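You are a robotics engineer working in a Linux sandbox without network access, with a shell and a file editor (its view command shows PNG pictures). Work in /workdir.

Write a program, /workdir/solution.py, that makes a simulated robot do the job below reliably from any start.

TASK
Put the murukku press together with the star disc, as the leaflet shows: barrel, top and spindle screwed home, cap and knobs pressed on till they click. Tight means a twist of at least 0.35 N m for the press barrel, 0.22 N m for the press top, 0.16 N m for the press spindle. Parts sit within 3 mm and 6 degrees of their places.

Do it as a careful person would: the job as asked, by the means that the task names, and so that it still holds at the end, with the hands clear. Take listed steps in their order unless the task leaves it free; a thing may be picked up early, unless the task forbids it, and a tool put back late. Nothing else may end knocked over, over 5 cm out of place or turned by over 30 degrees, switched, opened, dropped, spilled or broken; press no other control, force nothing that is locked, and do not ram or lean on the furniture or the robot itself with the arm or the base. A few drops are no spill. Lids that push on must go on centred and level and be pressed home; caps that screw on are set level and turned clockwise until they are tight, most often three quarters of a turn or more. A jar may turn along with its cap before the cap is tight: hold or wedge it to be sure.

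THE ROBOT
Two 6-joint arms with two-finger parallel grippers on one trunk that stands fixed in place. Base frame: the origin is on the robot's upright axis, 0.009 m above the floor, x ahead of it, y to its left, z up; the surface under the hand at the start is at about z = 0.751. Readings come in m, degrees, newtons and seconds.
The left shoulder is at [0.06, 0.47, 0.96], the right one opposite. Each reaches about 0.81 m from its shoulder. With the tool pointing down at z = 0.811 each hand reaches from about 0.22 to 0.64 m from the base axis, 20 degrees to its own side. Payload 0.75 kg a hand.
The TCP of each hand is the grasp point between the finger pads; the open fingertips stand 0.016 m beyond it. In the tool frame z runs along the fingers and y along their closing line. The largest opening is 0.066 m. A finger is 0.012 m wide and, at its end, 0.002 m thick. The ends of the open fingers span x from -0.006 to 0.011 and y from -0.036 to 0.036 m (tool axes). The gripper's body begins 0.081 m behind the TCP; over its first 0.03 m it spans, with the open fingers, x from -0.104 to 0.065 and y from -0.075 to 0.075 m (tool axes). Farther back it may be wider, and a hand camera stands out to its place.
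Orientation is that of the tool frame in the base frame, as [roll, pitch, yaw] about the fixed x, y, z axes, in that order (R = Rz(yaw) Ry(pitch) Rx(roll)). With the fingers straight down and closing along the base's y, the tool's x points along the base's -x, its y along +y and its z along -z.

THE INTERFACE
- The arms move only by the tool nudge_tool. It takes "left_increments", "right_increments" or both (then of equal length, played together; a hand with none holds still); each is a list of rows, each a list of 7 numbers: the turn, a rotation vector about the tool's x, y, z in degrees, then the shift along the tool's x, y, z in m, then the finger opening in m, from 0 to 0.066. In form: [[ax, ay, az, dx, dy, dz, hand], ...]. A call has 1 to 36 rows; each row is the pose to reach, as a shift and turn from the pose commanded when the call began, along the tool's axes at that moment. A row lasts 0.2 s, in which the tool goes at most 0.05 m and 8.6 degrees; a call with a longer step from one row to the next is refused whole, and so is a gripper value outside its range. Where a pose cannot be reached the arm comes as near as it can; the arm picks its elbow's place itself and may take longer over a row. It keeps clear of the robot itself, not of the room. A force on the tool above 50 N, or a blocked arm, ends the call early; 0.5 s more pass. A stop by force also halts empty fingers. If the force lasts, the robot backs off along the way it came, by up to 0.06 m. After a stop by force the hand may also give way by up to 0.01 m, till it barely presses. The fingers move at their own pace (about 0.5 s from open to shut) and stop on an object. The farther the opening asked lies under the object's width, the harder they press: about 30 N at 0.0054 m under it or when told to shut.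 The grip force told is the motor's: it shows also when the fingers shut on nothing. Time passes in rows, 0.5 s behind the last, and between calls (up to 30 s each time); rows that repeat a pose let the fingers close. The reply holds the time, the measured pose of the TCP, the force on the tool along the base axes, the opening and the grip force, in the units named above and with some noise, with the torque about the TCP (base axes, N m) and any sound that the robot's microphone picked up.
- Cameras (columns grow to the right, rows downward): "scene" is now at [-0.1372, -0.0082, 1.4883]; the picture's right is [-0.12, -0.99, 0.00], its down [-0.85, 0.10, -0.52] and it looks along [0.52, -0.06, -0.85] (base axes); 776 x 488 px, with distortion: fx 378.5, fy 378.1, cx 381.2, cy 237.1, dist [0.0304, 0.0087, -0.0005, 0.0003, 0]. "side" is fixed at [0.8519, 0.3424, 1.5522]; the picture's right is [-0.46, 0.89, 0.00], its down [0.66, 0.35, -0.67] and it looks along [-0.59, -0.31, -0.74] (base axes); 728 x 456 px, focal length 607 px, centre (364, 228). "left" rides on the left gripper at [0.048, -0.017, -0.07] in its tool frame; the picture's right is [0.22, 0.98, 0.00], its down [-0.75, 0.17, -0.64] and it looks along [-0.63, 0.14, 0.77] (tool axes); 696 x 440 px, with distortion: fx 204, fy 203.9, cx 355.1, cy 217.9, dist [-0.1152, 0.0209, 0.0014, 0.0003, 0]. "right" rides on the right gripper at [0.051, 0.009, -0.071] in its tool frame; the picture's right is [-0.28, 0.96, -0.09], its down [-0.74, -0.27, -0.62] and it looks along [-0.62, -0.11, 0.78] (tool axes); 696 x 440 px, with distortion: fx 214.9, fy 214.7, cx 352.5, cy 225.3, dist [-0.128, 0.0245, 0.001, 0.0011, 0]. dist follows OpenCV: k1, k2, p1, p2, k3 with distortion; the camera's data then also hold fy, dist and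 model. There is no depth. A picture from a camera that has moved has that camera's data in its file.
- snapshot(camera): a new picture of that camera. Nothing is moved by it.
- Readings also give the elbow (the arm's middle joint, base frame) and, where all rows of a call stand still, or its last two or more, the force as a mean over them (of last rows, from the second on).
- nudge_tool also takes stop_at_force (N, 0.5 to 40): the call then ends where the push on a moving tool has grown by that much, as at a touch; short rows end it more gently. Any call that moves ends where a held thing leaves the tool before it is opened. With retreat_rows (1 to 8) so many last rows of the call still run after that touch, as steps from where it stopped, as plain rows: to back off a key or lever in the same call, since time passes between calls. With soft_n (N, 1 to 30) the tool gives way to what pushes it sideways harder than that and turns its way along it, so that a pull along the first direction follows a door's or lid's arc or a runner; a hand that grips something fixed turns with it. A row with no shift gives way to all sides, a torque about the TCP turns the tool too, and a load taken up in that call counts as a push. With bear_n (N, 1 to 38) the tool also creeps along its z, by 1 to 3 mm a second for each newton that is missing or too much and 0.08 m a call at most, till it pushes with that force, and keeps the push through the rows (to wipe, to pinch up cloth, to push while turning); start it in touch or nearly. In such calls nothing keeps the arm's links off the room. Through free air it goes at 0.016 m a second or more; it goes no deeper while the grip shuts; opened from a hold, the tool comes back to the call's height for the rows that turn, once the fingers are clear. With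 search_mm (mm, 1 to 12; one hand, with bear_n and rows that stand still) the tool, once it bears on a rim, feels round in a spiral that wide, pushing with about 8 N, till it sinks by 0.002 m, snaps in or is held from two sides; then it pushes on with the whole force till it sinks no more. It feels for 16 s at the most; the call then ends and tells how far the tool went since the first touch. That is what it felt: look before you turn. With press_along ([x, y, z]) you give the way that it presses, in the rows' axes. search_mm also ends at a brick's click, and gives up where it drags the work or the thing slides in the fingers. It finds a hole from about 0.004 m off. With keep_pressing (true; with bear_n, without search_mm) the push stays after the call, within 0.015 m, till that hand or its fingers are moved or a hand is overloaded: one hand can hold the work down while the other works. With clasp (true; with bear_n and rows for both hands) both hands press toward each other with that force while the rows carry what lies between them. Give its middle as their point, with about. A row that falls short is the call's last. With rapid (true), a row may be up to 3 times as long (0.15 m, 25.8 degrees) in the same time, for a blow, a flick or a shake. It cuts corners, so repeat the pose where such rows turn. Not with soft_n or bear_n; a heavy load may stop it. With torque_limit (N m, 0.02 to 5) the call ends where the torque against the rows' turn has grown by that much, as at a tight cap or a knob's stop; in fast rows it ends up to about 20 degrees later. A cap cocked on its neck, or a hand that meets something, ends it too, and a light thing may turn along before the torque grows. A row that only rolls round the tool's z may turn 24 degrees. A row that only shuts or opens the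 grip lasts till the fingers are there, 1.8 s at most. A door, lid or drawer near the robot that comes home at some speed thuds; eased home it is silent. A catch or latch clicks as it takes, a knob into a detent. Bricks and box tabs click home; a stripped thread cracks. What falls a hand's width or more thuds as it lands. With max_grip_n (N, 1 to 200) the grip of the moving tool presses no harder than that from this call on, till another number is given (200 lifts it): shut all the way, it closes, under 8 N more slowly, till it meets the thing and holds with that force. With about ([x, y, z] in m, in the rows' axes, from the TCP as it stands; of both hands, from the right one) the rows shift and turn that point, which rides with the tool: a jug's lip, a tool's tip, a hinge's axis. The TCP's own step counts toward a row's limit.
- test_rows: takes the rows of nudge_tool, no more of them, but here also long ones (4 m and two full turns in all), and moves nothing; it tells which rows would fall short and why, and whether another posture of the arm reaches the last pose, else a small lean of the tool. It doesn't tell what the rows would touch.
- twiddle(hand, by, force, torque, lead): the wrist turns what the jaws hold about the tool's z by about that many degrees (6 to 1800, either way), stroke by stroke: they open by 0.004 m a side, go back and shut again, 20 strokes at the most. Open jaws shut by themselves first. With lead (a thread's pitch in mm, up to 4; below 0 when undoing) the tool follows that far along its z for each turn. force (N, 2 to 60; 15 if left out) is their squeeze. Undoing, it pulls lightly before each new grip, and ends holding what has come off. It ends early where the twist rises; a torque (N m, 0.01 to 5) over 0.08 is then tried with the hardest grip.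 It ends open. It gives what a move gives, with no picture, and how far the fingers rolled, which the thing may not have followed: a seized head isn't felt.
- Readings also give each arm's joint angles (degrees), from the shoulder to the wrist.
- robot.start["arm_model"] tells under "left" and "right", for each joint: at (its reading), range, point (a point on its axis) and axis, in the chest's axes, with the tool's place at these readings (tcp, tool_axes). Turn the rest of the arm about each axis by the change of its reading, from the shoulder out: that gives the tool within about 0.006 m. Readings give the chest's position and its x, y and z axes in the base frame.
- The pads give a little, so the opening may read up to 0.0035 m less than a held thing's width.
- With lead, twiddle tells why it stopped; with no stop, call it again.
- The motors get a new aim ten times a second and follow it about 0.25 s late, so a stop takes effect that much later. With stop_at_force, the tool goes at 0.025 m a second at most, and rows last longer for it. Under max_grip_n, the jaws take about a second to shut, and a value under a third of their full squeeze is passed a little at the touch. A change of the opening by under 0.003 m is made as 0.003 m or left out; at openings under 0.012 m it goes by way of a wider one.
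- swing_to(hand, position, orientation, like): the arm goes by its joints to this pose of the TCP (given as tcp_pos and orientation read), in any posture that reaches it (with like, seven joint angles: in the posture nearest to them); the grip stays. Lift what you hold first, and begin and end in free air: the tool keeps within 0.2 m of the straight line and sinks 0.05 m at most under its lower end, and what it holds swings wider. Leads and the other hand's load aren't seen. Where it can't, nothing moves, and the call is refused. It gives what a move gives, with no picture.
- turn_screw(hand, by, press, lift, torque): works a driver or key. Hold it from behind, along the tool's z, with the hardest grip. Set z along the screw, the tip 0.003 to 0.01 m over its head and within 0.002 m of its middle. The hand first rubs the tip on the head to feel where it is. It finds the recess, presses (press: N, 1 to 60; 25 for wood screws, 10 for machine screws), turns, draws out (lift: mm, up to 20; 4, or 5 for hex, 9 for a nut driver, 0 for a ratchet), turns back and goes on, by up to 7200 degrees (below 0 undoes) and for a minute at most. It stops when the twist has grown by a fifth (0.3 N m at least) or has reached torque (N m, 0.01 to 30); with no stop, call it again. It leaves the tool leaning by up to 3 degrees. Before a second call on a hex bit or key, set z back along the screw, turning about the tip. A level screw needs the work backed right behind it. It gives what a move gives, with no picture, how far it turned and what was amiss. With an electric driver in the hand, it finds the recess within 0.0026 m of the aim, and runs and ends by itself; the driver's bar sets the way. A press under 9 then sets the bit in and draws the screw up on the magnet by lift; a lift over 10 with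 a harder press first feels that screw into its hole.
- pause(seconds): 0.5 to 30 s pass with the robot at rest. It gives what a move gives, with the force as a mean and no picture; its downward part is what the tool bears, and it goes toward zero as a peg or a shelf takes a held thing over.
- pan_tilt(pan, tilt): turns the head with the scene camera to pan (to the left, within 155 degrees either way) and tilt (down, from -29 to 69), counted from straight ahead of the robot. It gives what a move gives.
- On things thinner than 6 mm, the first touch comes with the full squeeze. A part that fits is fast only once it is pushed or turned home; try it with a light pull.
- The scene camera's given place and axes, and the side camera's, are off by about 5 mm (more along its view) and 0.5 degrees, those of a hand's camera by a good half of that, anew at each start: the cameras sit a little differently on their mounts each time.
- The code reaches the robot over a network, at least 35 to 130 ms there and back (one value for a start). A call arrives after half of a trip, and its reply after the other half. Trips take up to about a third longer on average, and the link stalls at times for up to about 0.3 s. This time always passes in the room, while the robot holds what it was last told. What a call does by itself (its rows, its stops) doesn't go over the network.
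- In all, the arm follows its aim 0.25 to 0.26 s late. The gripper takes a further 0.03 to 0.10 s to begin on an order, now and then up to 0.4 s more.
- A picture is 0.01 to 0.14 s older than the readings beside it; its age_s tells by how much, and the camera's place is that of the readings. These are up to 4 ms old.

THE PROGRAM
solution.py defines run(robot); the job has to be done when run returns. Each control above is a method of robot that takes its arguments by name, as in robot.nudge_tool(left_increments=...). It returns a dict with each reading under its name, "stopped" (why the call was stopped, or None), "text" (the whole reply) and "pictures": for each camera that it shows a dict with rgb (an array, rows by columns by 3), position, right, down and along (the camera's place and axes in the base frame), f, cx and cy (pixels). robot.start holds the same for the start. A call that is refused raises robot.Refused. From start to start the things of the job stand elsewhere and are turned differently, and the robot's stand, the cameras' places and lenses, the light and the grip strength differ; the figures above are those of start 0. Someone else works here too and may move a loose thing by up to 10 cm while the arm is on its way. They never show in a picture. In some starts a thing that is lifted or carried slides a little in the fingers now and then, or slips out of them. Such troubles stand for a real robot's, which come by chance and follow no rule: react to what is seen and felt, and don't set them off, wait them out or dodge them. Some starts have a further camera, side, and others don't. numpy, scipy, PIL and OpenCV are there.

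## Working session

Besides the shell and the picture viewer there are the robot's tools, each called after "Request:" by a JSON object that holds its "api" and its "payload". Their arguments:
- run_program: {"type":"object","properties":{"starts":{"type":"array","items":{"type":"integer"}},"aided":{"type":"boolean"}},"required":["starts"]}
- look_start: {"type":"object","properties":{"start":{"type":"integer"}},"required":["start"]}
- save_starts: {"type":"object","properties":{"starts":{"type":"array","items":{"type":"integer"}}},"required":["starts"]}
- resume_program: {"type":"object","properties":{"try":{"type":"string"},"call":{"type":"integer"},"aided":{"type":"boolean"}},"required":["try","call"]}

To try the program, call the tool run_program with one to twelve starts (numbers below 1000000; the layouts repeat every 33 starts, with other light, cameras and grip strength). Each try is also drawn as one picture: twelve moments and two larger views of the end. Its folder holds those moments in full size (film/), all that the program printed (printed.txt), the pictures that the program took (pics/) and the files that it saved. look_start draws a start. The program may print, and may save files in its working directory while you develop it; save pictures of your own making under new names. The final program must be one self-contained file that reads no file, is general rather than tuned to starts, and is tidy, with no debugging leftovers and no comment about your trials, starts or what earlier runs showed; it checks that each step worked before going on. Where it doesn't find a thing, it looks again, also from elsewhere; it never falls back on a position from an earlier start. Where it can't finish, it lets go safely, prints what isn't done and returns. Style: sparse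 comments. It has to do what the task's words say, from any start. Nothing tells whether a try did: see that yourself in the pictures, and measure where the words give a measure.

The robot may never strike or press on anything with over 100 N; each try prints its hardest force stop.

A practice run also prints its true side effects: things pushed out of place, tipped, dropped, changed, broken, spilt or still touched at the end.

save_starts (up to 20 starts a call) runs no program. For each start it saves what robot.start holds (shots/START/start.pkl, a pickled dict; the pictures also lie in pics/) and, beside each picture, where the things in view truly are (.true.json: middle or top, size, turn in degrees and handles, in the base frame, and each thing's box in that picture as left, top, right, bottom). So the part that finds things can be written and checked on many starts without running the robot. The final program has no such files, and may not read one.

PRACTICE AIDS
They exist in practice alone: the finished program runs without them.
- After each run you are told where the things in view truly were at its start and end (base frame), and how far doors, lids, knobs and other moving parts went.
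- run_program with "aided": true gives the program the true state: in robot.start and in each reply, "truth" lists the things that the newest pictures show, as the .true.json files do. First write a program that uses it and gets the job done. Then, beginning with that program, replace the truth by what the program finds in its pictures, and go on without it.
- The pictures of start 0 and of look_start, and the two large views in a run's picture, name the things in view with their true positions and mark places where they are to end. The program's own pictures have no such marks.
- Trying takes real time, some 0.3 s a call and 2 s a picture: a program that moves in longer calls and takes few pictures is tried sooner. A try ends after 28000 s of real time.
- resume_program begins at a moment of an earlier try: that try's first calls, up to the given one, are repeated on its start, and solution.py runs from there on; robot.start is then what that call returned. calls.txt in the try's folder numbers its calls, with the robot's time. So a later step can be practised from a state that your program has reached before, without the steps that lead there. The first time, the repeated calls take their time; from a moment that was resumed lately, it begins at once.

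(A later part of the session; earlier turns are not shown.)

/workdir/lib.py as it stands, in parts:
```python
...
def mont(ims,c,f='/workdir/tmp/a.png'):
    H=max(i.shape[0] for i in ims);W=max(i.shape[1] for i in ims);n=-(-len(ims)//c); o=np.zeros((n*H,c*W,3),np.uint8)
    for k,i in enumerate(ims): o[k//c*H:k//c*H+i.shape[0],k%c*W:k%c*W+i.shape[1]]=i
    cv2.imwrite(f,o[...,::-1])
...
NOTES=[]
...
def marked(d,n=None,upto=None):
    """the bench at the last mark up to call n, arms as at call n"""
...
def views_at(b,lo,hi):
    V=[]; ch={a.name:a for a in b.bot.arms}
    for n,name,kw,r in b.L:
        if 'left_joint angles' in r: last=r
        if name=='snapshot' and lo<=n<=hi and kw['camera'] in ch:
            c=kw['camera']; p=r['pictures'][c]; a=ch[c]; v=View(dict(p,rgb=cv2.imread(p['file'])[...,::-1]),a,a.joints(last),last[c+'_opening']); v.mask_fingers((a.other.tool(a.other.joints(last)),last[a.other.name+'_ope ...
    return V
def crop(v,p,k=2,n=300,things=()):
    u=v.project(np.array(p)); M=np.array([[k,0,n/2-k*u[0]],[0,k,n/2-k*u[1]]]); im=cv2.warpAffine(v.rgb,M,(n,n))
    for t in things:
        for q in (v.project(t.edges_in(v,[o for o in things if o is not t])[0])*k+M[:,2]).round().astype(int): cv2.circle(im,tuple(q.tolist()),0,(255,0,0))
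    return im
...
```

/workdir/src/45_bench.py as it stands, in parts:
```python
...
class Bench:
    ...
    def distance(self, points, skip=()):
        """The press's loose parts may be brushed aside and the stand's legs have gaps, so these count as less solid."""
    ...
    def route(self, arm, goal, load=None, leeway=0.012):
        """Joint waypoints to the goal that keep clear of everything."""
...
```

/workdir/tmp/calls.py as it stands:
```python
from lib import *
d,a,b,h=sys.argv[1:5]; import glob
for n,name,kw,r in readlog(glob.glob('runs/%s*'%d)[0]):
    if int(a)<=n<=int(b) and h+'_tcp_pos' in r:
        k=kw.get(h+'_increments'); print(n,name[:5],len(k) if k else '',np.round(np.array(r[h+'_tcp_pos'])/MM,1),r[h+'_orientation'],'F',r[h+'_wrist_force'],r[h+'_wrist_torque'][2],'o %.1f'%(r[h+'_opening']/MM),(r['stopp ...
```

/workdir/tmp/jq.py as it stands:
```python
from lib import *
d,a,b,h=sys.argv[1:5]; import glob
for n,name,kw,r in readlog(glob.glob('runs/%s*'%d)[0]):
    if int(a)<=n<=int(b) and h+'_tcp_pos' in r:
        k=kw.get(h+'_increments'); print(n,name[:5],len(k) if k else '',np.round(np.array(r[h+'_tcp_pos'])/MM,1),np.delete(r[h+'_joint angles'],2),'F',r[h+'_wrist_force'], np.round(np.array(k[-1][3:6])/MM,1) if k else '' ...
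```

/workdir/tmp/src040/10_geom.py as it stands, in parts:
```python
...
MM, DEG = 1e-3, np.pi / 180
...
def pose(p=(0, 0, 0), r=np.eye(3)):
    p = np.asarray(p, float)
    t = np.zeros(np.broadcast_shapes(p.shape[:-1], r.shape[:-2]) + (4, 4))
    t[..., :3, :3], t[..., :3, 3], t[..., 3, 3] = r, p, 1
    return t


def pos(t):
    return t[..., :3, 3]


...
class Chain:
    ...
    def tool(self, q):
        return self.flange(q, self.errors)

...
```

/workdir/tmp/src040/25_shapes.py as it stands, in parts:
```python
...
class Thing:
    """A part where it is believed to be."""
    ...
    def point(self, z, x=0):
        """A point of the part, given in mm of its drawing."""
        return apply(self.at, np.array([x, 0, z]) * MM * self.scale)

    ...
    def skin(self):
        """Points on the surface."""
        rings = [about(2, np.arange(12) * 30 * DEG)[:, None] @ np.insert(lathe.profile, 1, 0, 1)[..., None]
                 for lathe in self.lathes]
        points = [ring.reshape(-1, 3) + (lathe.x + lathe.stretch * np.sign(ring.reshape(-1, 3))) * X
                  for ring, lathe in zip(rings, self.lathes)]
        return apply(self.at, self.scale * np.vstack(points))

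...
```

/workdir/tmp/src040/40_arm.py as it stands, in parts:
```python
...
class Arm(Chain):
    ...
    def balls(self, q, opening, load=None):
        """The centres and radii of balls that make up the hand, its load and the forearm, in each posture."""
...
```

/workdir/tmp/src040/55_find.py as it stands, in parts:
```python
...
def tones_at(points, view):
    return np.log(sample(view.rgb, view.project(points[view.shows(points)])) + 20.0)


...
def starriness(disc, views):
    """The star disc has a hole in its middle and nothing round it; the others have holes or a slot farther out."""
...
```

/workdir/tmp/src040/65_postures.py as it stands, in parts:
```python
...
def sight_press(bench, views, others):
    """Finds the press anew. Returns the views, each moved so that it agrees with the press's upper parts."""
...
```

```bash
cd /workdir; ./show 040_start37 'watch\|down\|   press\|settled\|twist\|stroke\|push' | tail -50 | cut -c1-170; ./show 040_start13 'watch\|down\|   press\|settled\|twist\|stroke\|push' | sed -n '/==== spindle/,$p' | head -24 | cut -c1-170
```

```text
 grasp 7.13 right (1.2 47.5 -3) 20 False
 likeliest 0 0.653 0.653 0.653 [-0.7 -0.7 0.2]
 likeliest 0 0.654 0.654 0.655 [-0.1 -0.3 -0.2]
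 at [1.9 3.2 8.7] 17
 grasp 7.34 right (1.2 47.5 -3) 20 False
 likeliest 0 0.727 0.727 0.727 [ 4.1 4.2 -0.1]
 grasp 7.42 right (1.2 47.5 -3) 20 False
 likeliest 0 0.696 0.696 0.695 [ 0.1 0.1 -0.1]
 likeliest 0 0.74 0.74 0.737 [0. 0. 0.1]
 at [1.5 1.8 2.4] 11.2
 grip 0.0943
 likeliest 0 0.672 0.672 0.4 [-0.6 0.8 1.1]
 load 229 [ 0. 0.6 28.9] 0.122 T [ 0 1 68] y108 t0 S [ 511 -148] y-79
 likeliest 0 0.615 0.615 0.628 [ 0.5 -0. 0.3]
 load 232 [-0.4 0.6 6.5] 0.215 T [-1 1 46] y108 t0 S [ 511 -148] y-79
 likeliest 0 0.76 0.76 0.566 [-0.6 -0.1 -0.3]
 INSPECT 239 0.624 -0.339 0 0.76 T [ 0 0 27] y108 t0 S [ 511 -148] y-79
MARK disc 242 clock 301 real 474 cpu 58 mem 319
==== barrel
 grasp 1.63 left (48 50 9) 60 False
 likeliest 0 0.482 0.482 0.287 [ 7.5 4.1 -0.2]
 grasp 1.68 left (48 50 9) 60 False
 likeliest 0 0.5 0.5 0.271 [-0.1 -0.1 -0.3]
 likeliest 0 0.488 0.488 0.287 [0.1 0.2 0. ]
 at [-0.1 0.3 0.5] 3.9
 grip -1.06
 likeliest 0 0.429 0.429 0.126 [1.1 0.3 0.2]
 load 270 [ 0.8 -2.7 24.5] 0.561 T [ 0 -2 100] y113 t2 S [ 511 -148] y-79
 likeliest 0 0.396 0.396 0.399 [-0.3 0.4 0.1]
 load 273 [ 1.6 -0.3 5.3] 0.578 T [ 1 1 81] y113 t2 S [ 511 -148] y-79
 likeliest 0 0.377 0.377 0.38 [ 0.6 -0.3 -0.1]
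 load 290 [ 0.4 -0.3 -2.9] 0.982 T [-1 1 73] y112 t1 S [ 512 -148] y-78
 likeliest 0 0.442 0.442 0.457 [ 0.5 -0.9 -0.3]
 INSPECT 296 0.969 6.59 1.21e-06 0.442 T [ 0 0 73] y113 t0 S [ 512 -148] y-78
TROUBLE 317 the fingers did not close on it T [ 67 126 -11] y-160 t93 S [ 512 -148] y-78
 likeliest 0 0.117 0.117 0.0555 [-0.7 -0.2 3.3]
 INSPECT 333 0.706 9.86 1.21e-06 0.117 T [ 67 126 -11] y-160 t93 S [ 512 -148] y-78
barrel 0.545
stars (0.255 0.325)
FOUND True 411
TROUBLE 411 no hand can take hold of it T [ 67 126 -11] y-160 t93 S [ 512 -148] y-78
barrel 0.529
stars (0.321 0.26)
FOUND True 494
TROUBLE 494 no hand can take hold of it T [ 67 126 -11] y-160 t93 S [ 512 -148] y-78
TROUBLE 500 it is not to be seen T [ 67 126 -11] y-160 t93 S [ 512 -148] y-78
TROUBLE 506 it is not to be seen T [ 67 126 -11] y-160 t93 S [ 512 -148] y-78
TROUBLE 512 it is not to be seen T [ 67 126 -11] y-160 t93 S [ 512 -148] y-78
TROUBLE 518 it is not to be seen T [ 67 126 -11] y-160 t93 S [ 512 -148] y-78
 say('====', kind); Fitting(bench, kind).carry_out(); mark(bench, kind) File "solution.py", line 2165, in carry_out raise Trouble(f'the {self.kind} could not be fitted') 
==== spindle
 grasp 1.1 right (55 22 4) 60 False
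 likeliest 0 0.203 0.203 0.122 [ 1.5 5.6 -0.3]
 grasp 1.13 right (55 22 4) 60 False
 likeliest 0 0.255 0.255 0.177 [-0.1 -0.1 -0. ]
 likeliest 0 0.239 0.239 0.167 [ 0. 0. -0.1]
 at [ 0.4 -0.1 0.6] 2.4
 grip -0.325
TROUBLE 772 stopped (right hand): the held thing left the tool; the commanded pose is now the measured one T [-249 327 -377] y-140 t87 S [ 446 -117] y-144
 likeliest 0 0.112 0.112 0.11 [ 0.3 0.2 -3.1]
 INSPECT 788 0.341 21.2 0 0.112 T [-530 933 -788] y130 t84 S [ 446 -117] y-144
handle 0.603
spindle 0.229
stars (0.68 0.119)
FOUND False 866
spindle 0.0386
stars (0.454 0.206)
FOUND False 943
TROUBLE 943 it is not to be seen T [-530 933 -788] y130 t84 S [ 446 -117] y-144
spindle 0.195
stars (0.54 0.155)
FOUND False 1025
spindle 0.137
stars (0.443 0.115)
```

```bash
cd /workdir; ./show 040_start37 'xxxx' | sed -n '/INSPECT 296/,/INSPECT 333/p' | cut -c1-170; ./py tmp/tr.py 040_start37 290 320 barrel top stand; ./py tmp/calls.py 040_start37 296 318 left | cut -c1-200; cat tmp/tr.py
```

```text
 INSPECT 296 0.969 6.59 1.21e-06 0.442 T [ 0 0 73] y113 t0 S [ 512 -148] y-78
 strokes right 338 0
TROUBLE 317 the fingers did not close on it T [ 67 126 -11] y-160 t93 S [ 512 -148] y-78
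 watch left 0.155 22 30 15 0.0155 1
 watch right 0.155 22 0 35 9.35e-06 0.981
 press 0.491 0.491 1 [0.4 0.1] [1.6 0.4]
 likeliest 0 0.117 0.117 0.0555 [-0.7 -0.2 3.3]
 INSPECT 333 0.706 9.86 1.21e-06 0.117 T [ 67 126 -11] y-160 t93 S [ 512 -148] y-78
290 snaps camer press stand [ 512. -148.  803.] y -78.0 t 0
290 snaps camer press barrel [ 511. -147.  876.] y 112.0 t 1
290 snaps camer press top [543.   1. 789.] y 39.0 t 0
298 swing left press barrel [579. -22. 792.] y -160.0 t 93
298 swing left press top [509.  10. 789.] y 27.0 t 0
297 swing  [ 514.2 -137.   934.9] [-171.5, 62.2, 135.9] F [-0.5, 0.8, 3.3] 0.01 o 59.5  
298 swing  [ 301.3  499.3 1079.6] [-179.9, 0.2, 179.8] F [7.1, 0.4, 2.8] 0.03 o 59.5  
299 nudge  [ 300.8  499.6 1079.6] [-179.9, -0.1, 179.8] F [7.3, 0.1, 2.5] 0.06 o 59.5  
300 swing  [ 300.7  499.7 1079.6] [-179.9, -0.1, 179.9] F [8.2, 0.2, 3.2] 0.03 o 59.5  
301 nudge  [ 300.7  499.7 1079.6] [-179.9, -0.1, 179.9] F [8.2, 0.0, 2.4] 0.0 o 59.5  
302 nudge  [ 300.7  499.7 1079.6] [-179.9, -0.1, 179.9] F [7.3, 0.1, 3.3] 0.03 o 59.5  
303 nudge  [ 300.7  499.7 1079.6] [-179.9, -0.1, 179.9] F [7.8, -0.8, 3.2] 0.04 o 59.5  
304 nudge  [ 300.7  499.7 1079.6] [-179.9, -0.1, 179.9] F [7.6, -0.8, 2.6] 0.05 o 59.5  
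305 nudge  [ 300.7  499.7 1079.6] [-179.9, -0.1, 179.9] F [7.0, 0.2, 2.7] 0.04 o 59.5  
306 nudge  [ 300.7  499.7 1079.6] [-179.9, -0.1, 179.9] F [6.7, -0.5, 2.8] 0.05 o 59.5  
307 nudge  [ 300.7  499.7 1079.6] [-179.9, -0.1, 179.9] F [7.9, 0.3, 2.6] 0.03 o 59.5  
308 nudge  [ 300.7  499.7 1079.6] [-179.9, -0.1, 179.9] F [7.1, 0.4, 2.9] 0.0 o 59.5  
309 nudge  [ 300.7  499.7 1079.6] [-179.9, -0.1, 179.9] F [7.7, -1.3, 2.2] 0.0 o 59.5  
310 nudge  [ 300.7  499.7 1079.6] [-179.9, -0.1, 179.9] F [7.3, -0.5, 1.8] 0.04 o 59.5  
311 nudge  [ 300.7  499.7 1079.6] [-179.9, -0.1, 179.9] F [6.7, -0.3, 2.4] -0.03 o 59.5  
312 nudge  [ 300.7  499.7 1079.6] [-179.9, -0.1, 179.9] F [6.6, 0.1, 2.8] 0.05 o 59.5  
313 nudge  [ 300.7  499.7 1079.6] [-179.9, -0.1, 179.9] F [7.0, -0.1, 2.0] 0.01 o 59.5  
314 nudge  [ 300.7  499.7 1079.6] [-179.9, -0.1, 179.9] F [6.8, 0.5, 1.8] 0.02 o 59.5  
315 nudge  [ 300.7  499.7 1079.6] [-179.9, -0.1, 179.9] F [7.9, 0.1, 2.5] 0.05 o 59.5  
316 nudge  [ 300.7  499.7 1079.6] [-179.9, -0.1, 179.9] F [6.8, 0.1, 2.1] 0.04 o 59.5  
317 nudge  [ 300.7  499.7 1079.6] [-179.9, -0.1, 179.9] F [7.2, -0.5, 1.9] 0.01 o 59.5  
318 nudge 2 [ 300.7  499.7 1079.6] [-179.9, -0.1, 179.9] F [7.5, 0.6, 1.4] 0.03 o 59.5  
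from lib import *
import glob
d,a,b=sys.argv[1],int(sys.argv[2]),int(sys.argv[3]); names=sys.argv[4:]; last={}
for n,name,kw,r in readlog(glob.glob('runs/%s*'%d)[0]):
    if not a<=n<=b: continue
    for t in r.get('truth') or []:
        if not names or any(t['name'].endswith(x) for x in names):
            c=np.array(t['centre'])/MM; L=last.setdefault(t['name'],[])
            if all(norm(c-o)>1.5 for o in L[-(4 if 'knob' in t['name'] else 1):]):
                if L or names: print(n,name[:5],kw.get('hand') or list(kw)[0][:5],t['name'],c,'y',t['yaw'],'t',t['tilt'])
                L.append(c)
```

```bash
cd /workdir; ./py tmp/tr.py 040_start13 760 775 spindle; ./py tmp/calls.py 040_start13 764 774 right | cut -c1-220
```

```text
760 snaps camer press spindle [350. -90. 764.] y -148.0 t 84
768 nudge right press spindle [353. -90. 764.] y -149.0 t 84
769 nudge right press spindle [352. -89. 808.] y -148.0 t 84
770 swing right press spindle [352. -89. 868.] y -147.0 t 84
771 swing right press spindle [ 438. -115. 1060.] y -62.0 t 6
772 swing right press spindle [197. 210. 415.] y -140.0 t 87
773 nudge left_ press spindle [-233.  807.    6.] y -108.0 t 82
774 nudge left_ press spindle [-144.  849.    4.] y 166.0 t 84
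775 swing left press spindle [-98. 830.   4.] y -25.0 t 84
764 nudge 2 [352.9 -68.8 784. ] [179.6, -18.1, -89.1] F [2.1, 4.4, 3.7] -0.03 o 35.3  
765 nudge 2 [352.3 -69.9 781.7] [179.3, -18.2, -88.6] F [1.6, 4.8, 2.6] -0.06 o 35.3  
766 nudge 2 [352.7 -70.7 781.7] [179.5, -18.5, -89.0] F [-8.7, -12.5, 1.0] 0.04 o 35.3  
767 nudge 2 [353.4 -69.1 783.5] [179.7, -18.3, -89.1] F [-7.6, -13.7, 2.4] 0.07 o 35.3  
768 nudge 2 [353.2 -69.  783.6] [179.6, -18.3, -89.1] F [-5.1, -8.0, 1.5] -0.05 o 20.3  
769 nudge 9 [353.4 -68.7 827.3] [179.5, -18.2, -89.1] F [-1.4, -1.8, -6.4] 0.03 o 20.3  
770 swing  [353.3 -68.8 887.2] [179.5, -18.0, -89.0] F [-1.4, -2.0, -6.5] 0.01 o 20.3  
771 swing  [ 447.2 -127.2 1087.2] [-174.2, 60.2, -47.8] F [-17.1, -5.8, -5.9] -0.18 o 20.3  
772 swing  [ 453.3 -125.6 1009.5] [-179.5, 60.8, -52.5] F [-7.2, -2.7, -4.2] -0.19 o 0.0 ght hand): the held thing left the tool; the comm thud
773 nudge  [ 453.3 -125.6 1009.6] [-179.5, 60.8, -52.5] F [-7.5, -3.1, -4.3] -0.17 o 0.0  thud, thud, thud
774 nudge  [ 453.3 -125.6 1009.6] [-179.5, 60.8, -52.5] F [-7.4, -2.9, -4.3] -0.21 o 0.0  
```

```bash
cd /workdir; ./py tmp/calls.py 040_start37 288 298 left | cut -c1-200; ./py tmp/jq.py 040_start37 291 298 left; cat lib.py; cat src/15_hand.py
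```

```text
288 nudge 2 [ 513.7 -136.6  896.4] [-171.9, 61.3, 135.5] F [10.6, -12.6, -9.5] 0.02 o 48.6  
291 nudge 2 [ 514.  -137.3  912.8] [-171.6, 62.3, 135.8] F [1.0, -1.2, -4.9] 0.02 o 59.5  
292 nudge 6 [ 513.6 -138.1  950.7] [-171.7, 63.3, 135.2] F [3.2, -5.3, -5.0] 0.0 o 59.5  
293 swing  [ 514.2 -136.6  937.5] [-171.5, 62.4, 136.0] F [-3.9, 6.0, 1.6] -0.01 o 59.5  
294 pause  [ 514.3 -136.9  934.9] [-171.5, 62.2, 135.9] F [-0.6, 0.6, 3.1] 0.03 o 59.5  
297 swing  [ 514.2 -137.   934.9] [-171.5, 62.2, 135.9] F [-0.5, 0.8, 3.3] 0.01 o 59.5  
298 swing  [ 301.3  499.3 1079.6] [-179.9, 0.2, 179.8] F [7.1, 0.4, 2.8] 0.03 o 59.5  
291 nudge 2 [ 514.  -137.3  912.8] [53.1 58.6 43.   1.9 15.8  2.2] F [1.0, -1.2, -4.9] [ 0.  0. -0.]
292 nudge 6 [ 513.6 -138.1  950.7] [53.1 56.2 41.1  2.6 19.2  1.2] F [3.2, -5.3, -5.0] [-34.3  -2.7 -16.6]
293 swing  [ 514.2 -136.6  937.5] [53.1 56.9 41.6  1.4 18.8  2.8] F [-3.9, 6.0, 1.6] 
294 pause  [ 514.3 -136.9  934.9] [53.1 57.1 41.6  1.6 18.8  2.7] F [-0.6, 0.6, 3.1] 
297 swing  [ 514.2 -137.   934.9] [53.1 57.1 41.6  1.6 18.8  2.7] F [-0.5, 0.8, 3.3] 
298 swing  [ 301.3  499.3 1079.6] [ -7.  -21.9 108.3   0.1  93.5  -7.3] F [7.1, 0.4, 2.8] 
import glob as _g, pickle, time, sys, os
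for _f in sorted(_g.glob('/workdir/src/[0-9]*.py')): exec(compile(open(_f).read(), _f, 'exec'))
np.set_printoptions(precision=2,suppress=True,linewidth=200)
from tmp.tab import load as truth_of
def readlog(dir):
    L=[]; f=open(dir+'/log.pkl','rb')
    while True:
        try: L.append(pickle.load(f))
        except EOFError: break
    files={c:sorted(_g.glob(f'{dir}/pics/*_{c}.png'),key=lambda x:int(os.path.basename(x).split('_')[0])) for c in('left','right','scene','side')}
    for l in L:
        for c,p in l[3]['pictures'].items(): p['file']=files[c].pop(0) if files[c] else None
    return L
def logviews(L,ch):
    V=[]
    for n,name,kw,r in L:
        if 'left_joint angles' in r: last=r
        for c,p in r['pictures'].items():
            if name=='start': continue
            k=ch.get(c); v=View(dict(p,rgb=cv2.imread(p['file'])[...,::-1]),k,k and k.joints(last),k and last[c+'_opening']); v.n=n; v.truth=r.get('truth'); v.file=p['file']; V.append(v)
    return V
def mont(ims,c,f='/workdir/tmp/a.png'):
    H=max(i.shape[0] for i in ims);W=max(i.shape[1] for i in ims);n=-(-len(ims)//c); o=np.zeros((n*H,c*W,3),np.uint8)
    for k,i in enumerate(ims): o[k//c*H:k//c*H+i.shape[0],k%c*W:k%c*W+i.shape[1]]=i
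    cv2.imwrite(f,o[...,::-1])
def surveyed(dir):
    """calibrated survey views, cached"""
    L=readlog(dir); st=L[0][3]; ch={n:Chain(st,n) for n in('left','right')}
    V=logviews(L,ch); V=V[:29]; f=dir+'/cal.pkl'
    if not os.path.exists(f):
        card=find_card(V[0])[0]; r=calibrate(V,list(ch.values()),card); pickle.dump((card,r,[v.pose for v in V],{n:c.errors for n,c in ch.items()}),open(f,'wb'))
    card,r,P,E=pickle.load(open(f,'rb'))
    for v,p in zip(V,P): v.pose=p
    for n in ch: ch[n].errors=E[n]
    for v in V[1:]: v.mask_fingers()
    return V,ch,card_through(r[0],card),r
NAMES={'press stand':'stand','star disc':'disc','pinhole disc':'disc','ribbon disc':'disc','press piston':'piston','cross handle':'handle','press barrel':'barrel','press top':'top','press spindle':'spindle','spindle cap':'cap','wooden knob':'knob','disc board':'tray','spindle board':'board'}
def trues(st):
    o={}
    for t in truth_of(st):
        if t['name'] in NAMES: o.setdefault(NAMES[t['name']],[]).append(t)
    return o
NOTES=[]
def note(*a): NOTES.append(a)
def draw(im,proj,things,eye,col=(255,0,0),sp=.001):
    for t in things:
        for u in proj(t.edges(eye(t),sp)[0]).round().astype(int):
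            if 0<=u[1]<im.shape[0] and 0<=u[0]<im.shape[1]: im[u[1],u[0]]=col
class FR:
    Refused=KeyError; n=0
    def __init__(s,st): s.start=st
def marked(d,n=None,upto=None):
    """the bench at the last mark up to call n, arms as at call n"""
    L=readlog('runs/'+d); st=dict(L[0][3]); n=n or L[-1][0]
    for c,p in st['pictures'].items(): p['rgb']=cv2.imread(p['file'])[...,::-1]
    m=max(k for k in (int(f.split('_')[-1][:-4]) for f in _g.glob('runs/%s/mark_*.pkl'%d)) if k<=n); S=pickle.load(open('runs/%s/mark_%d.pkl'%(d,m),'rb'))
    b=Bench(Bot(FR(st))); b.level,b.scale,b.card,b.front=S[2:6]; b.unseen=0; b.L=L
    b.press,b.loose=[[Thing(*t) for t in l] for l in S[6:8]]; b.boards=[Slab(*x) for x in S[8]]
    b.bot.reply=dict([l[3] for l in L if l[0]<=n and 'left_joint angles' in l[3]][-1])
    for a,e in zip(b.bot.arms,S[9]):
        vars(a.eye).update(e.pop('eye')); vars(a).update(e); a.q=a.joints(b.bot.reply)
        def sw(g,a=a): a.q=g
        a.swing=sw; a.grip=lambda o,a=a:b.bot.reply.__setitem__(a.name+'_opening',o)
    return b
def views_at(b,lo,hi):
    V=[]; ch={a.name:a for a in b.bot.arms}
    for n,name,kw,r in b.L:
        if 'left_joint angles' in r: last=r
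        if name=='snapshot' and lo<=n<=hi and kw['camera'] in ch:
            c=kw['camera']; p=r['pictures'][c]; a=ch[c]; v=View(dict(p,rgb=cv2.imread(p['file'])[...,::-1]),a,a.joints(last),last[c+'_opening']); v.mask_fingers((a.other.tool(a.other.joints(last)),last[a.other.name+'_opening'])); v.n=n; v.truth=r.get('truth'); V.append(v)
    return V
def crop(v,p,k=2,n=300,things=()):
    u=v.project(np.array(p)); M=np.array([[k,0,n/2-k*u[0]],[0,k,n/2-k*u[1]]]); im=cv2.warpAffine(v.rgb,M,(n,n))
    for t in things:
        for q in (v.project(t.edges_in(v,[o for o in things if o is not t])[0])*k+M[:,2]).round().astype(int): cv2.circle(im,tuple(q.tolist()),0,(255,0,0))
    return im
def true_at(b,name,n):
    for l in b.L[::-1]:
        T=[t for t in l[3].get('truth') or [] if name in t['name']]
        if l[0]<=n and T: return T


def lattice(x, y, z, radius):
    """Balls (x, y, z, radius) that fill a box given by its spans in mm."""
    centres = grid(*[np.linspace(a + 0.7 * radius, b - 0.7 * radius, max(round((b - a) / radius / 1.2), 1))
                     for a, b in (x, y, z)])
    return np.c_[centres, np.full(len(centres), radius)] * MM


# A shut finger's corners at its tip, knuckle and root, in the tool frame.
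FINGER = np.array([[(-2.3, 0, 16), (8, 0, 16), (8, 2, 16), (-2.3, 2, 16)],
                   [(-27, 7, -54), (26, 7, -47), (24, 28.5, -47), (-25, 23, -54)],
                   [(-20, 7, -84), (20, 7, -84), (20, 28, -84), (-20, 28, -84)]]) * MM
# The outline of its end, as the hand's camera sees it.
FINGERTIP = np.array([(11.5, 12.8, -4), (8.8, 0, 16), (-1.6, 0, 16), (-10.8, 2.7, -8)]) * MM
GRIPPER = np.vstack([lattice((-33, 33), (-76, 76), (-118, -81), 16), lattice((-113, -30), (-23, 23), (-140, -93), 17),
                     lattice((-32, 32), (-32, 32), (-230, -118), 30), lattice((36, 64), (-30, 30), (-84, -58), 17)])


def hand_balls(opening):
    rims = np.concatenate([FINGER, (FINGER + np.roll(FINGER, 1, 1)) / 2], 1)
    finger = np.vstack([rims[0] + share * (rims[1] - rims[0]) for share in np.linspace(0, 1, 9) ** 1.5])
    finger = np.pad(finger + opening / 2 * Y, ((0, 0), (0, 1)))
    return np.vstack([finger, finger * [1, -1, 1, 1], GRIPPER])
```

```bash
cd /workdir; cat > tmp/r1.py <<'E'
from lib import *
b=marked('040_start37',297); a=b.bot.arms[0]
st=b.press[0]; bar=Thing('barrel',pose(st.point(72.8)),b.scale); b.placed=[bar]; b.loose=[t for t in b.loose if t.kind!='barrel']
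print(b.scale,pos(st.at),pos(a.at),bar.point(75))
ends=np.array([a.q,a.parked]); print(ends/DEG)
for s in np.linspace(0,.2,21):
    q=ends[0]+s*(ends[1]-ends[0]); P,r=a.balls(q[None],a.opening); d=bar.distance(P)[0]-r; k=d.argmin()
    print('%.2f'%s,pos(a.tool(q))/MM,'%.1f'%(d[k]/MM),k,(P[0,k]-bar.point(75))/MM)
print(len(b.route(a,a.parked,leeway=.03)),NOTES)
E
./py tmp/r1.py
```

```text
1.0132994674578344 [ 0.51 -0.15  0.76] [ 0.51 -0.14  0.93] [ 0.51 -0.15  0.91]
[[-53.05  57.17  41.57  -1.59  18.76  -2.68]
 [  7.12 -22.04 108.33   0.    93.71   7.12]]
0.00 [ 512.72 -141.88  926.74] 5.8 73 [-19.84 -21.07   4.54]
0.01 [ 517.66 -135.11  929.4 ] 7.0 74 [-16.31 -15.53   7.02]
0.02 [ 522.47 -128.24  932.04] 12.0 90 [-18.74  -4.52  11.59]
0.03 [ 527.13 -121.27  934.68] 16.0 98 [-20.16   5.74  15.95]
0.04 [ 531.65 -114.21  937.3 ] 18.4 97 [-10.6   16.83  18.21]
0.05 [ 536.03 -107.07  939.91] 18.7 73 [ 4.35 13.63 16.9 ]
0.06 [540.26 -99.83 942.51] 19.3 73 [ 8.75 20.85 19.34]
0.07 [544.34 -92.52 945.1 ] 22.1 74 [11.48 26.85 21.75]
0.08 [548.28 -85.13 947.67] 27.1 74 [15.6  34.22 24.17]
0.09 [552.06 -77.66 950.23] 33.7 74 [19.56 41.66 26.57]
0.10 [555.7  -70.12 952.77] 41.1 74 [23.36 49.18 28.97]
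0.11 [559.18 -62.5  955.3 ] 49.4 74 [27.01 56.77 31.35]
0.12 [562.51 -54.83 957.82] 58.2 74 [30.51 64.43 33.72]
0.13 [565.68 -47.09 960.32] 66.9 74 [33.84 72.16 36.08]
0.14 [568.7  -39.29 962.8 ] 75.6 74 [37.02 79.94 38.42]
0.15 [571.56 -31.43 965.27] 84.3 74 [40.04 87.79 40.75]
0.16 [574.26 -23.52 967.72] 93.0 74 [42.9  95.68 43.07]
0.17 [576.81 -15.57 970.15] 101.7 74 [ 45.59 103.63  45.36]
0.18 [579.19  -7.56 972.56] 110.3 74 [ 48.12 111.63  47.65]
0.19 [581.41   0.48 974.95] 118.9 79 [ 52.82 117.32  53.87]
0.20 [583.47   8.57 977.33] 127.5 79 [ 55.07 125.38  56.08]
1 []
```

```bash
cd /workdir; cat > tmp/d1.py <<'E'
from lib import *
import re
ims=[]
for d in ['040_start43','040_start46','040_start37','040_start15','040_start19','040_start41','040_start42','040_start47','040_start10','040_start45']:
    txt=open('runs/%s/out.txt'%d).read().split('==== barrel')[0]
    ns=[(int(m[0]),float(m[1]),float(m[2]),float(m[4])) for m in re.findall(r'INSPECT (\d+) (\S+) (\S+) (\S+) (\S+)',txt)]
    b=marked(d,ns[0][0])
    for n,off,h,s in ns[:4]:
        V=views_at(b,n-3,n)
        disc=Thing('disc',pose(b.press[0].point(64.6)),b.scale)
        V=sight_press(b,V,[disc]); disc=Thing('disc',pose(b.press[0].point(64.6)),b.scale)
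        points = disc.middle + 0.6 * (disc.skin() - disc.middle)
        print(d,n,off,h,s,'%.2f'%starriness(disc,V),[np.median(-np.diff(tones_at(points,v)-v.chain.white),0) for v in V])
        if len(ims)<20 and n in (ns[0][0],ns[-1][0],ns[min(1,len(ns)-1)][0]): ims+=[crop(v,disc.middle,2.5,260) for v in V]
mont(ims,6)
E
./py tmp/d1.py
```

```text
040_start43 505 2.02 9.79 0.47 0.65 [array([-0.02, -0.01]), array([0.17, 0.12])]
040_start43 527 1.63 10.3 0.433 0.44 [array([-0.04, -0.04]), array([0.09, 0.1 ])]
040_start43 542 1.48 9.48 0.444 0.67 [array([-0.01, -0.  ]), array([0.15, 0.14])]
040_start43 561 1.27 9.63 0.439 0.53 [array([-0.03, -0.05]), array([0.09, 0.06])]
040_start46 355 3.32 11.7 0.544 0.66 [array([0.21, 0.23]), array([0.21, 0.39])]
040_start46 378 1.35 12.3 0.448 0.80 [array([0.11, 0.3 ]), array([0.28, 0.61])]
040_start46 394 1.27 9.82 0.48 0.24 [array([0.1 , 0.23]), array([0.27, 0.62])]
040_start46 414 0.95 10.7 0.474 0.98 [array([0.11, 0.3 ]), array([0.26, 0.57])]
040_start37 239 0.624 -0.339 0.76 1.26 [array([0.22, 0.41]), array([0.07, 0.38])]
040_start15 216 0.769 -0.731 0.719 1.82 [array([0.04, 0.22]), array([0.08, 0.3 ])]
040_start19 215 0.604 -0.399 0.727 2.82 [array([0.1 , 0.18]), array([0.19, 0.15])]
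040_start41 223 0.871 -0.0435 0.75 1.86 [array([ 0.01, -0.  ]), array([0.08, 0.17])]
040_start42 221 0.989 -0.374 0.725 0.98 [array([0.1 , 0.34]), array([0.16, 0.45])]
040_start47 121 1.41 -0.262 0.728 3.83 [array([0.07, 0.31]), array([0.09, 0.36])]
040_start10 214 0.703 -0.204 0.745 1.41 [array([0.08, 0.44]), array([0.03, 0.19])]
040_start45 197 0.223 -0.208 0.7 1.19 [array([0.12, 0.15]), array([0.12, 0.06])]
```

View /workdir/tmp/a.png

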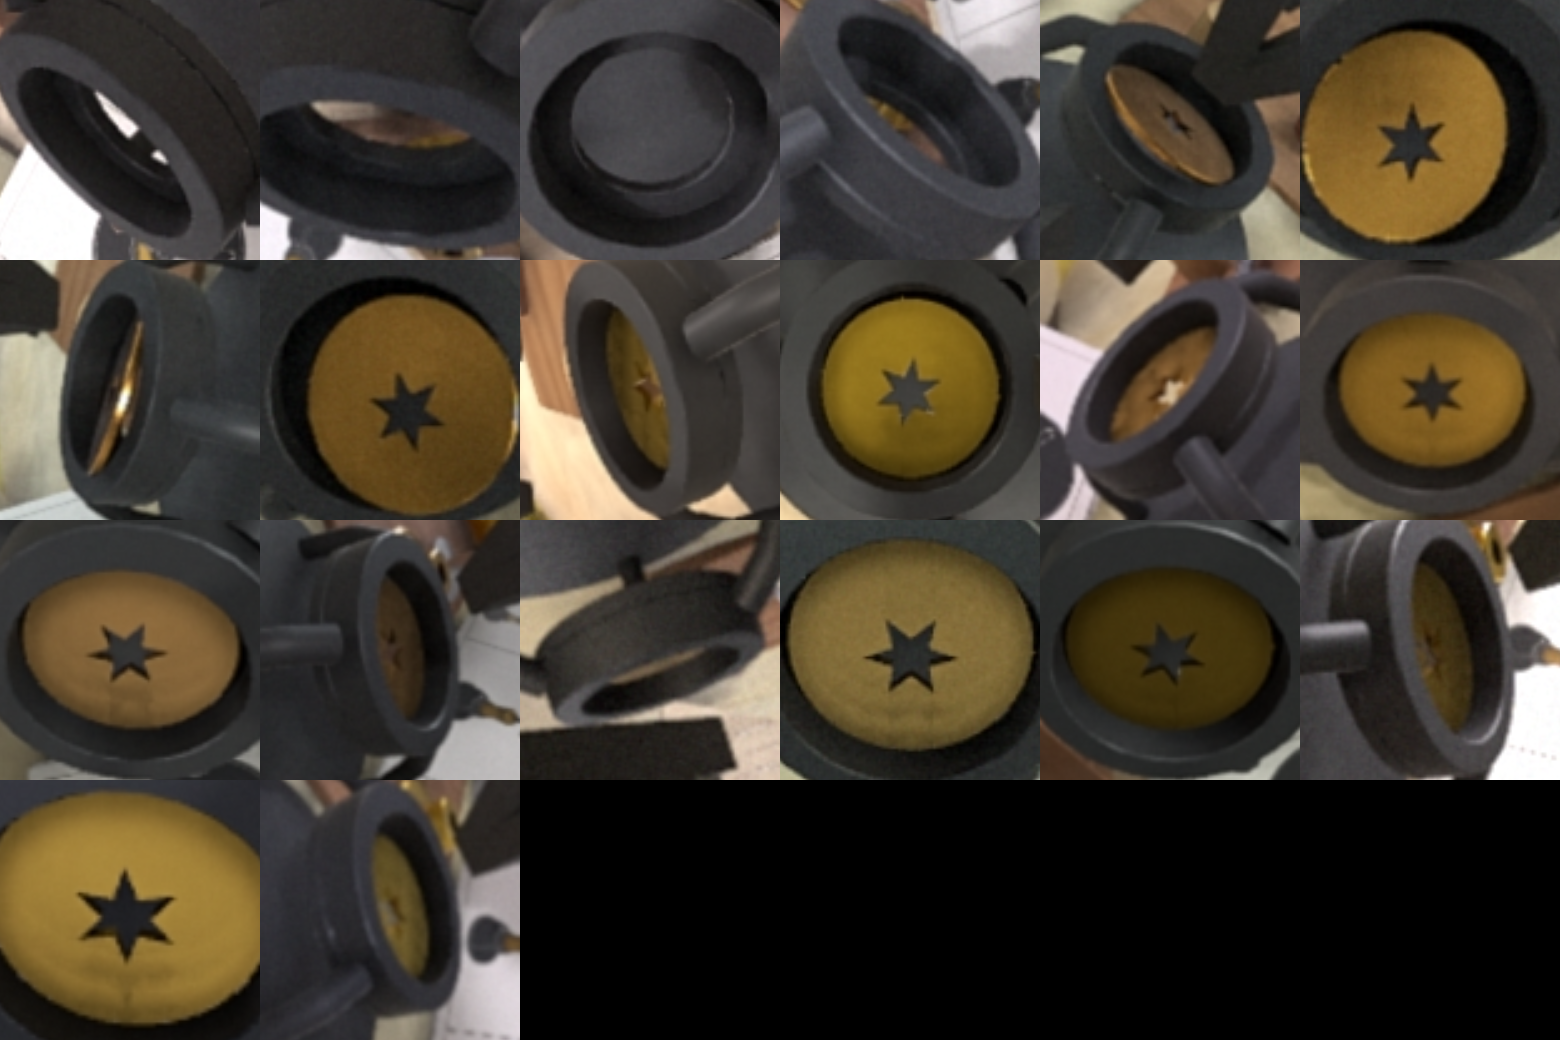

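```bash
cd /workdir; ./show 040_start44 'watch\|down\|   press\|twist\|stroke\|push' | sed -n '5,22p' | cut -c1-150; ./show 040_start46 'watch\|down\|   press\|twist\|stroke\|push\|likel' | sed -n '/==== disc/,/INSPECT 355/p' | tail -9 | cut -c1-150; ./py tmp/tr.py 040_start44 90 200 'star disc'; cat tmp/fs.py; sed -n '/def fitted/,/^$/p;/^def fit_together/,/^$/p;/^def scan/,/^$/p' src/25_shapes.py
```

```text
stars (4.03 0.367 0.291)
FOUND True 91
MARK survey 92 clock 127 real 234 cpu 33 mem 327
==== disc
 grasp 1 left (1.2 47.5 3.5) 10 False
 likeliest 0 0.803 0.803 0.803 [-0.2 0.1 0.2]
 likeliest 0 0.806 0.806 0.804 [ 0.1 0. -0.1]
 at [-0.1 0.1 0.3] 4.3
 grip -0.354
DROP 103 0.0779
TROUBLE 105 dropped for practice T [-101 198 -26] y-93 t14 S [420 80] y-80
barrel 0.333
bottle cap 0.578
knob 0.583
stars (0.4 0.391 11.3)
FOUND False 186
barrel 0.319
bottle cap 0.567
 grip -1.2
 grasp 7.07 right (1.2 47.5 -3) 10 False
 grasp 7.09 right (1.2 47.5 -3) 0 False
 at [ 0.4 -0.5 1.9] 14.8
 grip -1.2
 load 340 [ 0.3 -0.8 30.6] 0.17 T [ 0 -1 70] y104 t0 S [ 448 -121] y-107
 load 343 [0.1 0.9 6.5] 0.113 T [ 0 1 45] y104 t0 S [ 448 -121] y-107
 settled True [0. 0.3 4.6]
 INSPECT 355 3.32 11.7 1.11 0.544 T [ 0 5 33] y103 t21 S [ 448 -121] y-107
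90 snaps camer star disc [303. 298. 772.] y -83.0 t 0
102 nudge left_ star disc [304. 299. 816.] y -83.0 t 0
103 swing left star disc [318. 281. 822.] y -93.0 t 1
104 nudge left_ star disc [319. 278. 769.] y -93.0 t 14
"""fs.py run mark lo hi kinds: rerun a search offline"""
from lib import *
import lib, inspect
src=open('src/55_find.py').read()
src=src[src.index("def rated"):src.index("def find_loose")].replace("        found.append(","        kind in SHOW and merit>.3 and print(\"  \",kind,thing.middle/MM,round(thing.tilt/DEG),\"sc %.2f ag %.2f col %.2f afl %.1f => %.2f\"%(score,thing.agreement(near,bench.solids),miscolour(thing,near),afloat/MM,merit))\n        found.append(")
lib.SHOW=sys.argv[5:]; exec(src,vars(lib))
d=sys.argv[1]; b=marked(d,int(sys.argv[2])); V=views_at(b,int(sys.argv[3]),int(sys.argv[4]))
print(lib.find_loose(b,relief_of(b,V),V))
for t in b.loose: print(t.kind,t.middle/MM,round(t.tilt/DEG))
print([x.middle/MM for x in b.boards])
T={}
for v in V:
    for t in v.truth or []: T[t['name'],round(t['centre'][1],2)]=t
print([(k[0],t['centre'],t['tilt']) for k,t in T.items() if any(s in k[0] for s in lib.SHOW)])
    def fitted(self, *arguments, **options):
        return fit_together([self], *arguments, **options)[0]

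def scan(things, views, shift, tilt, others):
    """Tries many moves with shifts and tilts about so large. Returns the best one's score and the things after it.

def fit_together(things, views, shift, tilt=0, reaches=(3, 1.5, 1), others=(), growth=0):
    """The things, moved as one onto their edges in the views; shift, tilt and growth tell how far they may be off."""
    middle = things[-1].middle
```

```bash
cd /workdir; ./show 040_start44 'watch\|down\|   press\|twist\|stroke\|push' | sed -n '23,50p' | cut -c1-110; ./py tmp/fs.py 040_start44 105 187 265 disc barrel | cut -c1-400
```

```text
stars (0.47 0.402 13.5)
FOUND False 260
 grasp 6.51 left (1.2 47.5 -3) 10 False
 likeliest 0 0.473 0.473 0.472 [-0.5 -0.5 0.1]
 likeliest 0 0.453 0.453 0.455 [ 0.2 -0. 0.1]
 at [0.9 0.2 1.2] -4.3
 grip -47.9
 grasp 5.75 left (1.2 47.5 3.5) 0 False
 likeliest 0 0.142 0.142 0.144 [-3.9 2.4 -0.1]
disc 0.356
barrel 0.332
bottle cap 0.604
stars (0.391 0.389)
FOUND False 359
disc 0.524
barrel 0.401
bottle cap 0.569
stars (0.423 0.394)
FOUND False 433
TROUBLE 433 it is not to be seen T [-99 197 -8] y-95 t90 S [420 80] y-80
disc 0.497
barrel 0.476
bottle cap 0.479
knob 0.603
stars (0.386 0.421)
FOUND False 514
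disc 0.447
barrel 0.392
   disc [299.12 372.45 769.06] 0 sc 0.77 ag 0.82 col 0.00 afl -3.6 => 1.29
   disc [321.97 219.84 769.26] 0 sc 0.64 ag 0.81 col 0.00 afl -3.2 => 1.20
   disc [321.46 279.39 762.87] 0 sc 0.60 ag 0.61 col 0.00 afl -5.2 => 0.97
   disc [309.15  68.14 760.44] 0 sc 0.53 ag 0.70 col 0.24 afl -3.4 => 0.66
   disc [297.53 377.   752.04] 0 sc 0.50 ag 0.45 col 0.00 afl 5.7 => 0.75
   disc [321.81 216.4  757.97] 0 sc 0.38 ag 0.48 col 0.00 afl -0.4 => 0.71
   disc [397.53 231.86 770.98] 0 sc 0.32 ag 0.34 col 0.00 afl -1.8 => 0.53
   disc [393.04 220.29 773.61] 0 sc 0.28 ag 0.26 col 0.00 afl 1.1 => 0.43
   disc [323.84 291.12 760.87] 0 sc 0.28 ag 0.25 col 0.00 afl -3.2 => 0.42
   disc [326.02 226.95 754.47] 0 sc 0.27 ag 0.32 col 0.00 afl 3.2 => 0.48
   disc [ 678.39 -353.03  751.68] 0 sc 0.27 ag 0.36 col 0.02 afl -2.8 => 0.49
   disc [309.39 211.22 754.29] 0 sc 0.27 ag 0.22 col 0.00 afl 3.4 => 0.38
   disc [ 592.71 -183.4   753.91] 0 sc 0.26 ag 0.47 col 0.00 afl -5.1 => 0.63
   disc [402.77 229.75 754.15] 0 sc 0.26 ag 0.24 col 0.00 afl 3.6 => 0.40
   disc [283.69 377.01 753.42] 0 sc 0.26 ag 0.23 col 0.00 afl 4.3 => 0.38
   disc [404.67 220.94 773.19] 0 sc 0.25 ag 0.30 col 0.00 afl 0.7 => 0.45
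   barrel [371.88 437.23 781.05] 94 sc 0.20 ag 0.32 col 0.00 afl 3.3 => 0.44
   barrel [371.88 437.23 781.05] 94 sc 0.20 ag 0.32 col 0.00 afl 3.3 => 0.44
False
spare disc [299.12 372.45 769.06] 0
spare disc [321.97 219.84 769.26] 0
disc [321.46 279.39 762.87] 0
top [397.35 227.71 776.84] 0
piston [308.99  68.09 791.11] 0
holder [478.67 -46.92 776.46] 0
handle [ 487.33 -246.05  772.85] 1
cap [ 577.65 -129.3   758.28] 0
knob [ 586.89 -183.19  764.22] 90
knob [ 446.71 -202.96  772.98] 90
spindle [545.12 -81.42 766.94] 98
bottle cap [ 654.05 -376.78  768.42] 91
[array([359.4 , 303.87, 755.67]), array([ 443.84, -127.51,  755.67])]
[('star disc', [0.319, 0.278, 0.769], 14), ('press barrel', [0.369, 0.435, 0.787], 100), ('pinhole disc', [0.296, 0.371, 0.772], 0), ('disc board', [0.357, 0.302, 0.762], 0), ('ribbon disc', [0.319, 0.218, 0.772], 0)]
```

```bash
cd /workdir; grep -n "skin" src/25_shapes.py; sed -n '/^class Lathe/,/def distance/p' src/25_shapes.py | head -30; cat tmp/ed.py; cat tmp/sv2.py | head -30
```

```text
150:    def skin(self):
class Lathe:
    """A profile (radius, height; mm, anticlockwise) turned about z, drawn out along x by stretch and set at x."""
    CELL, BORDER = 0.25 * MM, 30 * MM

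    def __init__(self, profile, stretch=0, x=0):
        self.profile, self.stretch, self.x = np.array(profile, float) * MM, stretch * MM, x * MM

    @cached_property
    def field(self):
        size = ((self.profile.max(0) + [self.BORDER, 2 * self.BORDER]) / self.CELL).astype(int)
        solid = np.zeros(size[::-1], np.uint8)
        cv2.fillPoly(solid, [np.int32((self.profile + [0, self.BORDER]) / self.CELL * 16)], 1, shift=4)
        outside, inside = ndimage.distance_transform_edt(1 - solid), ndimage.distance_transform_edt(solid)
        return np.float32((outside - inside + solid) * self.CELL)

    def distance(self, p):
import re
def sub(f,a,b,n=1):
    f=[x for x in __import__('glob').glob('/workdir/src/%s*'%f)][0] if f[0].isdigit() else f
    s=open(f).read(); assert s.count(a)>=1,('missing',a); assert n==0 or s.count(a)==n,('count',s.count(a),a); open(f,'w').write(s.replace(a,b))
def fun(f,name,new):
    """replace a def (function or method) by new text"""
    f=[x for x in __import__('glob').glob('/workdir/src/%s*'%f)][0]
    s=open(f).read(); m=re.search(r'^( *)def %s\(.*\n(?:(?:\1 +.*)?\n)*'%name,s,re.M); assert m,name
    old=m.group(0); tail=old[len(old.rstrip('\n')):]
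    open(f,'w').write(s.replace(old,new.strip('\n')+tail if new else ''))
from lib import *
for d in sys.argv[1:]:
    V,ch,card,r=surveyed('runs/'+d)
    b=Bench(None); b.card=card; b.unseen=0
    for c in ch.values(): balance_white(V[1:],c,b.card)
    rel=relief_of(b,V[1:]); NOTES.clear()
    find_fixtures(b,rel,V[1:]); ok=find_loose(b,rel,V[1:])
    T={}
    for v in V:
        for t in v.truth or []:
            if t['name'] in NAMES: T.setdefault(NAMES[t['name']],[]).append(t)
    out=[]
    for t in sorted(b.loose+b.press,key=lambda t:-t.middle[1]):
        k='disc' if t.kind=='spare disc' else t.kind
        if k in T:
            c=min(T[k],key=lambda x:norm(t.middle-x['centre'])); e=(t.middle-c['centre'])/MM
            out.append('%s@%d(%d,%d,%d)'%(k[:3],t.middle[1]*100,*e.round()))
    print(d,ok,'%.3f'%b.scale,' '.join(out),flush=True)
```

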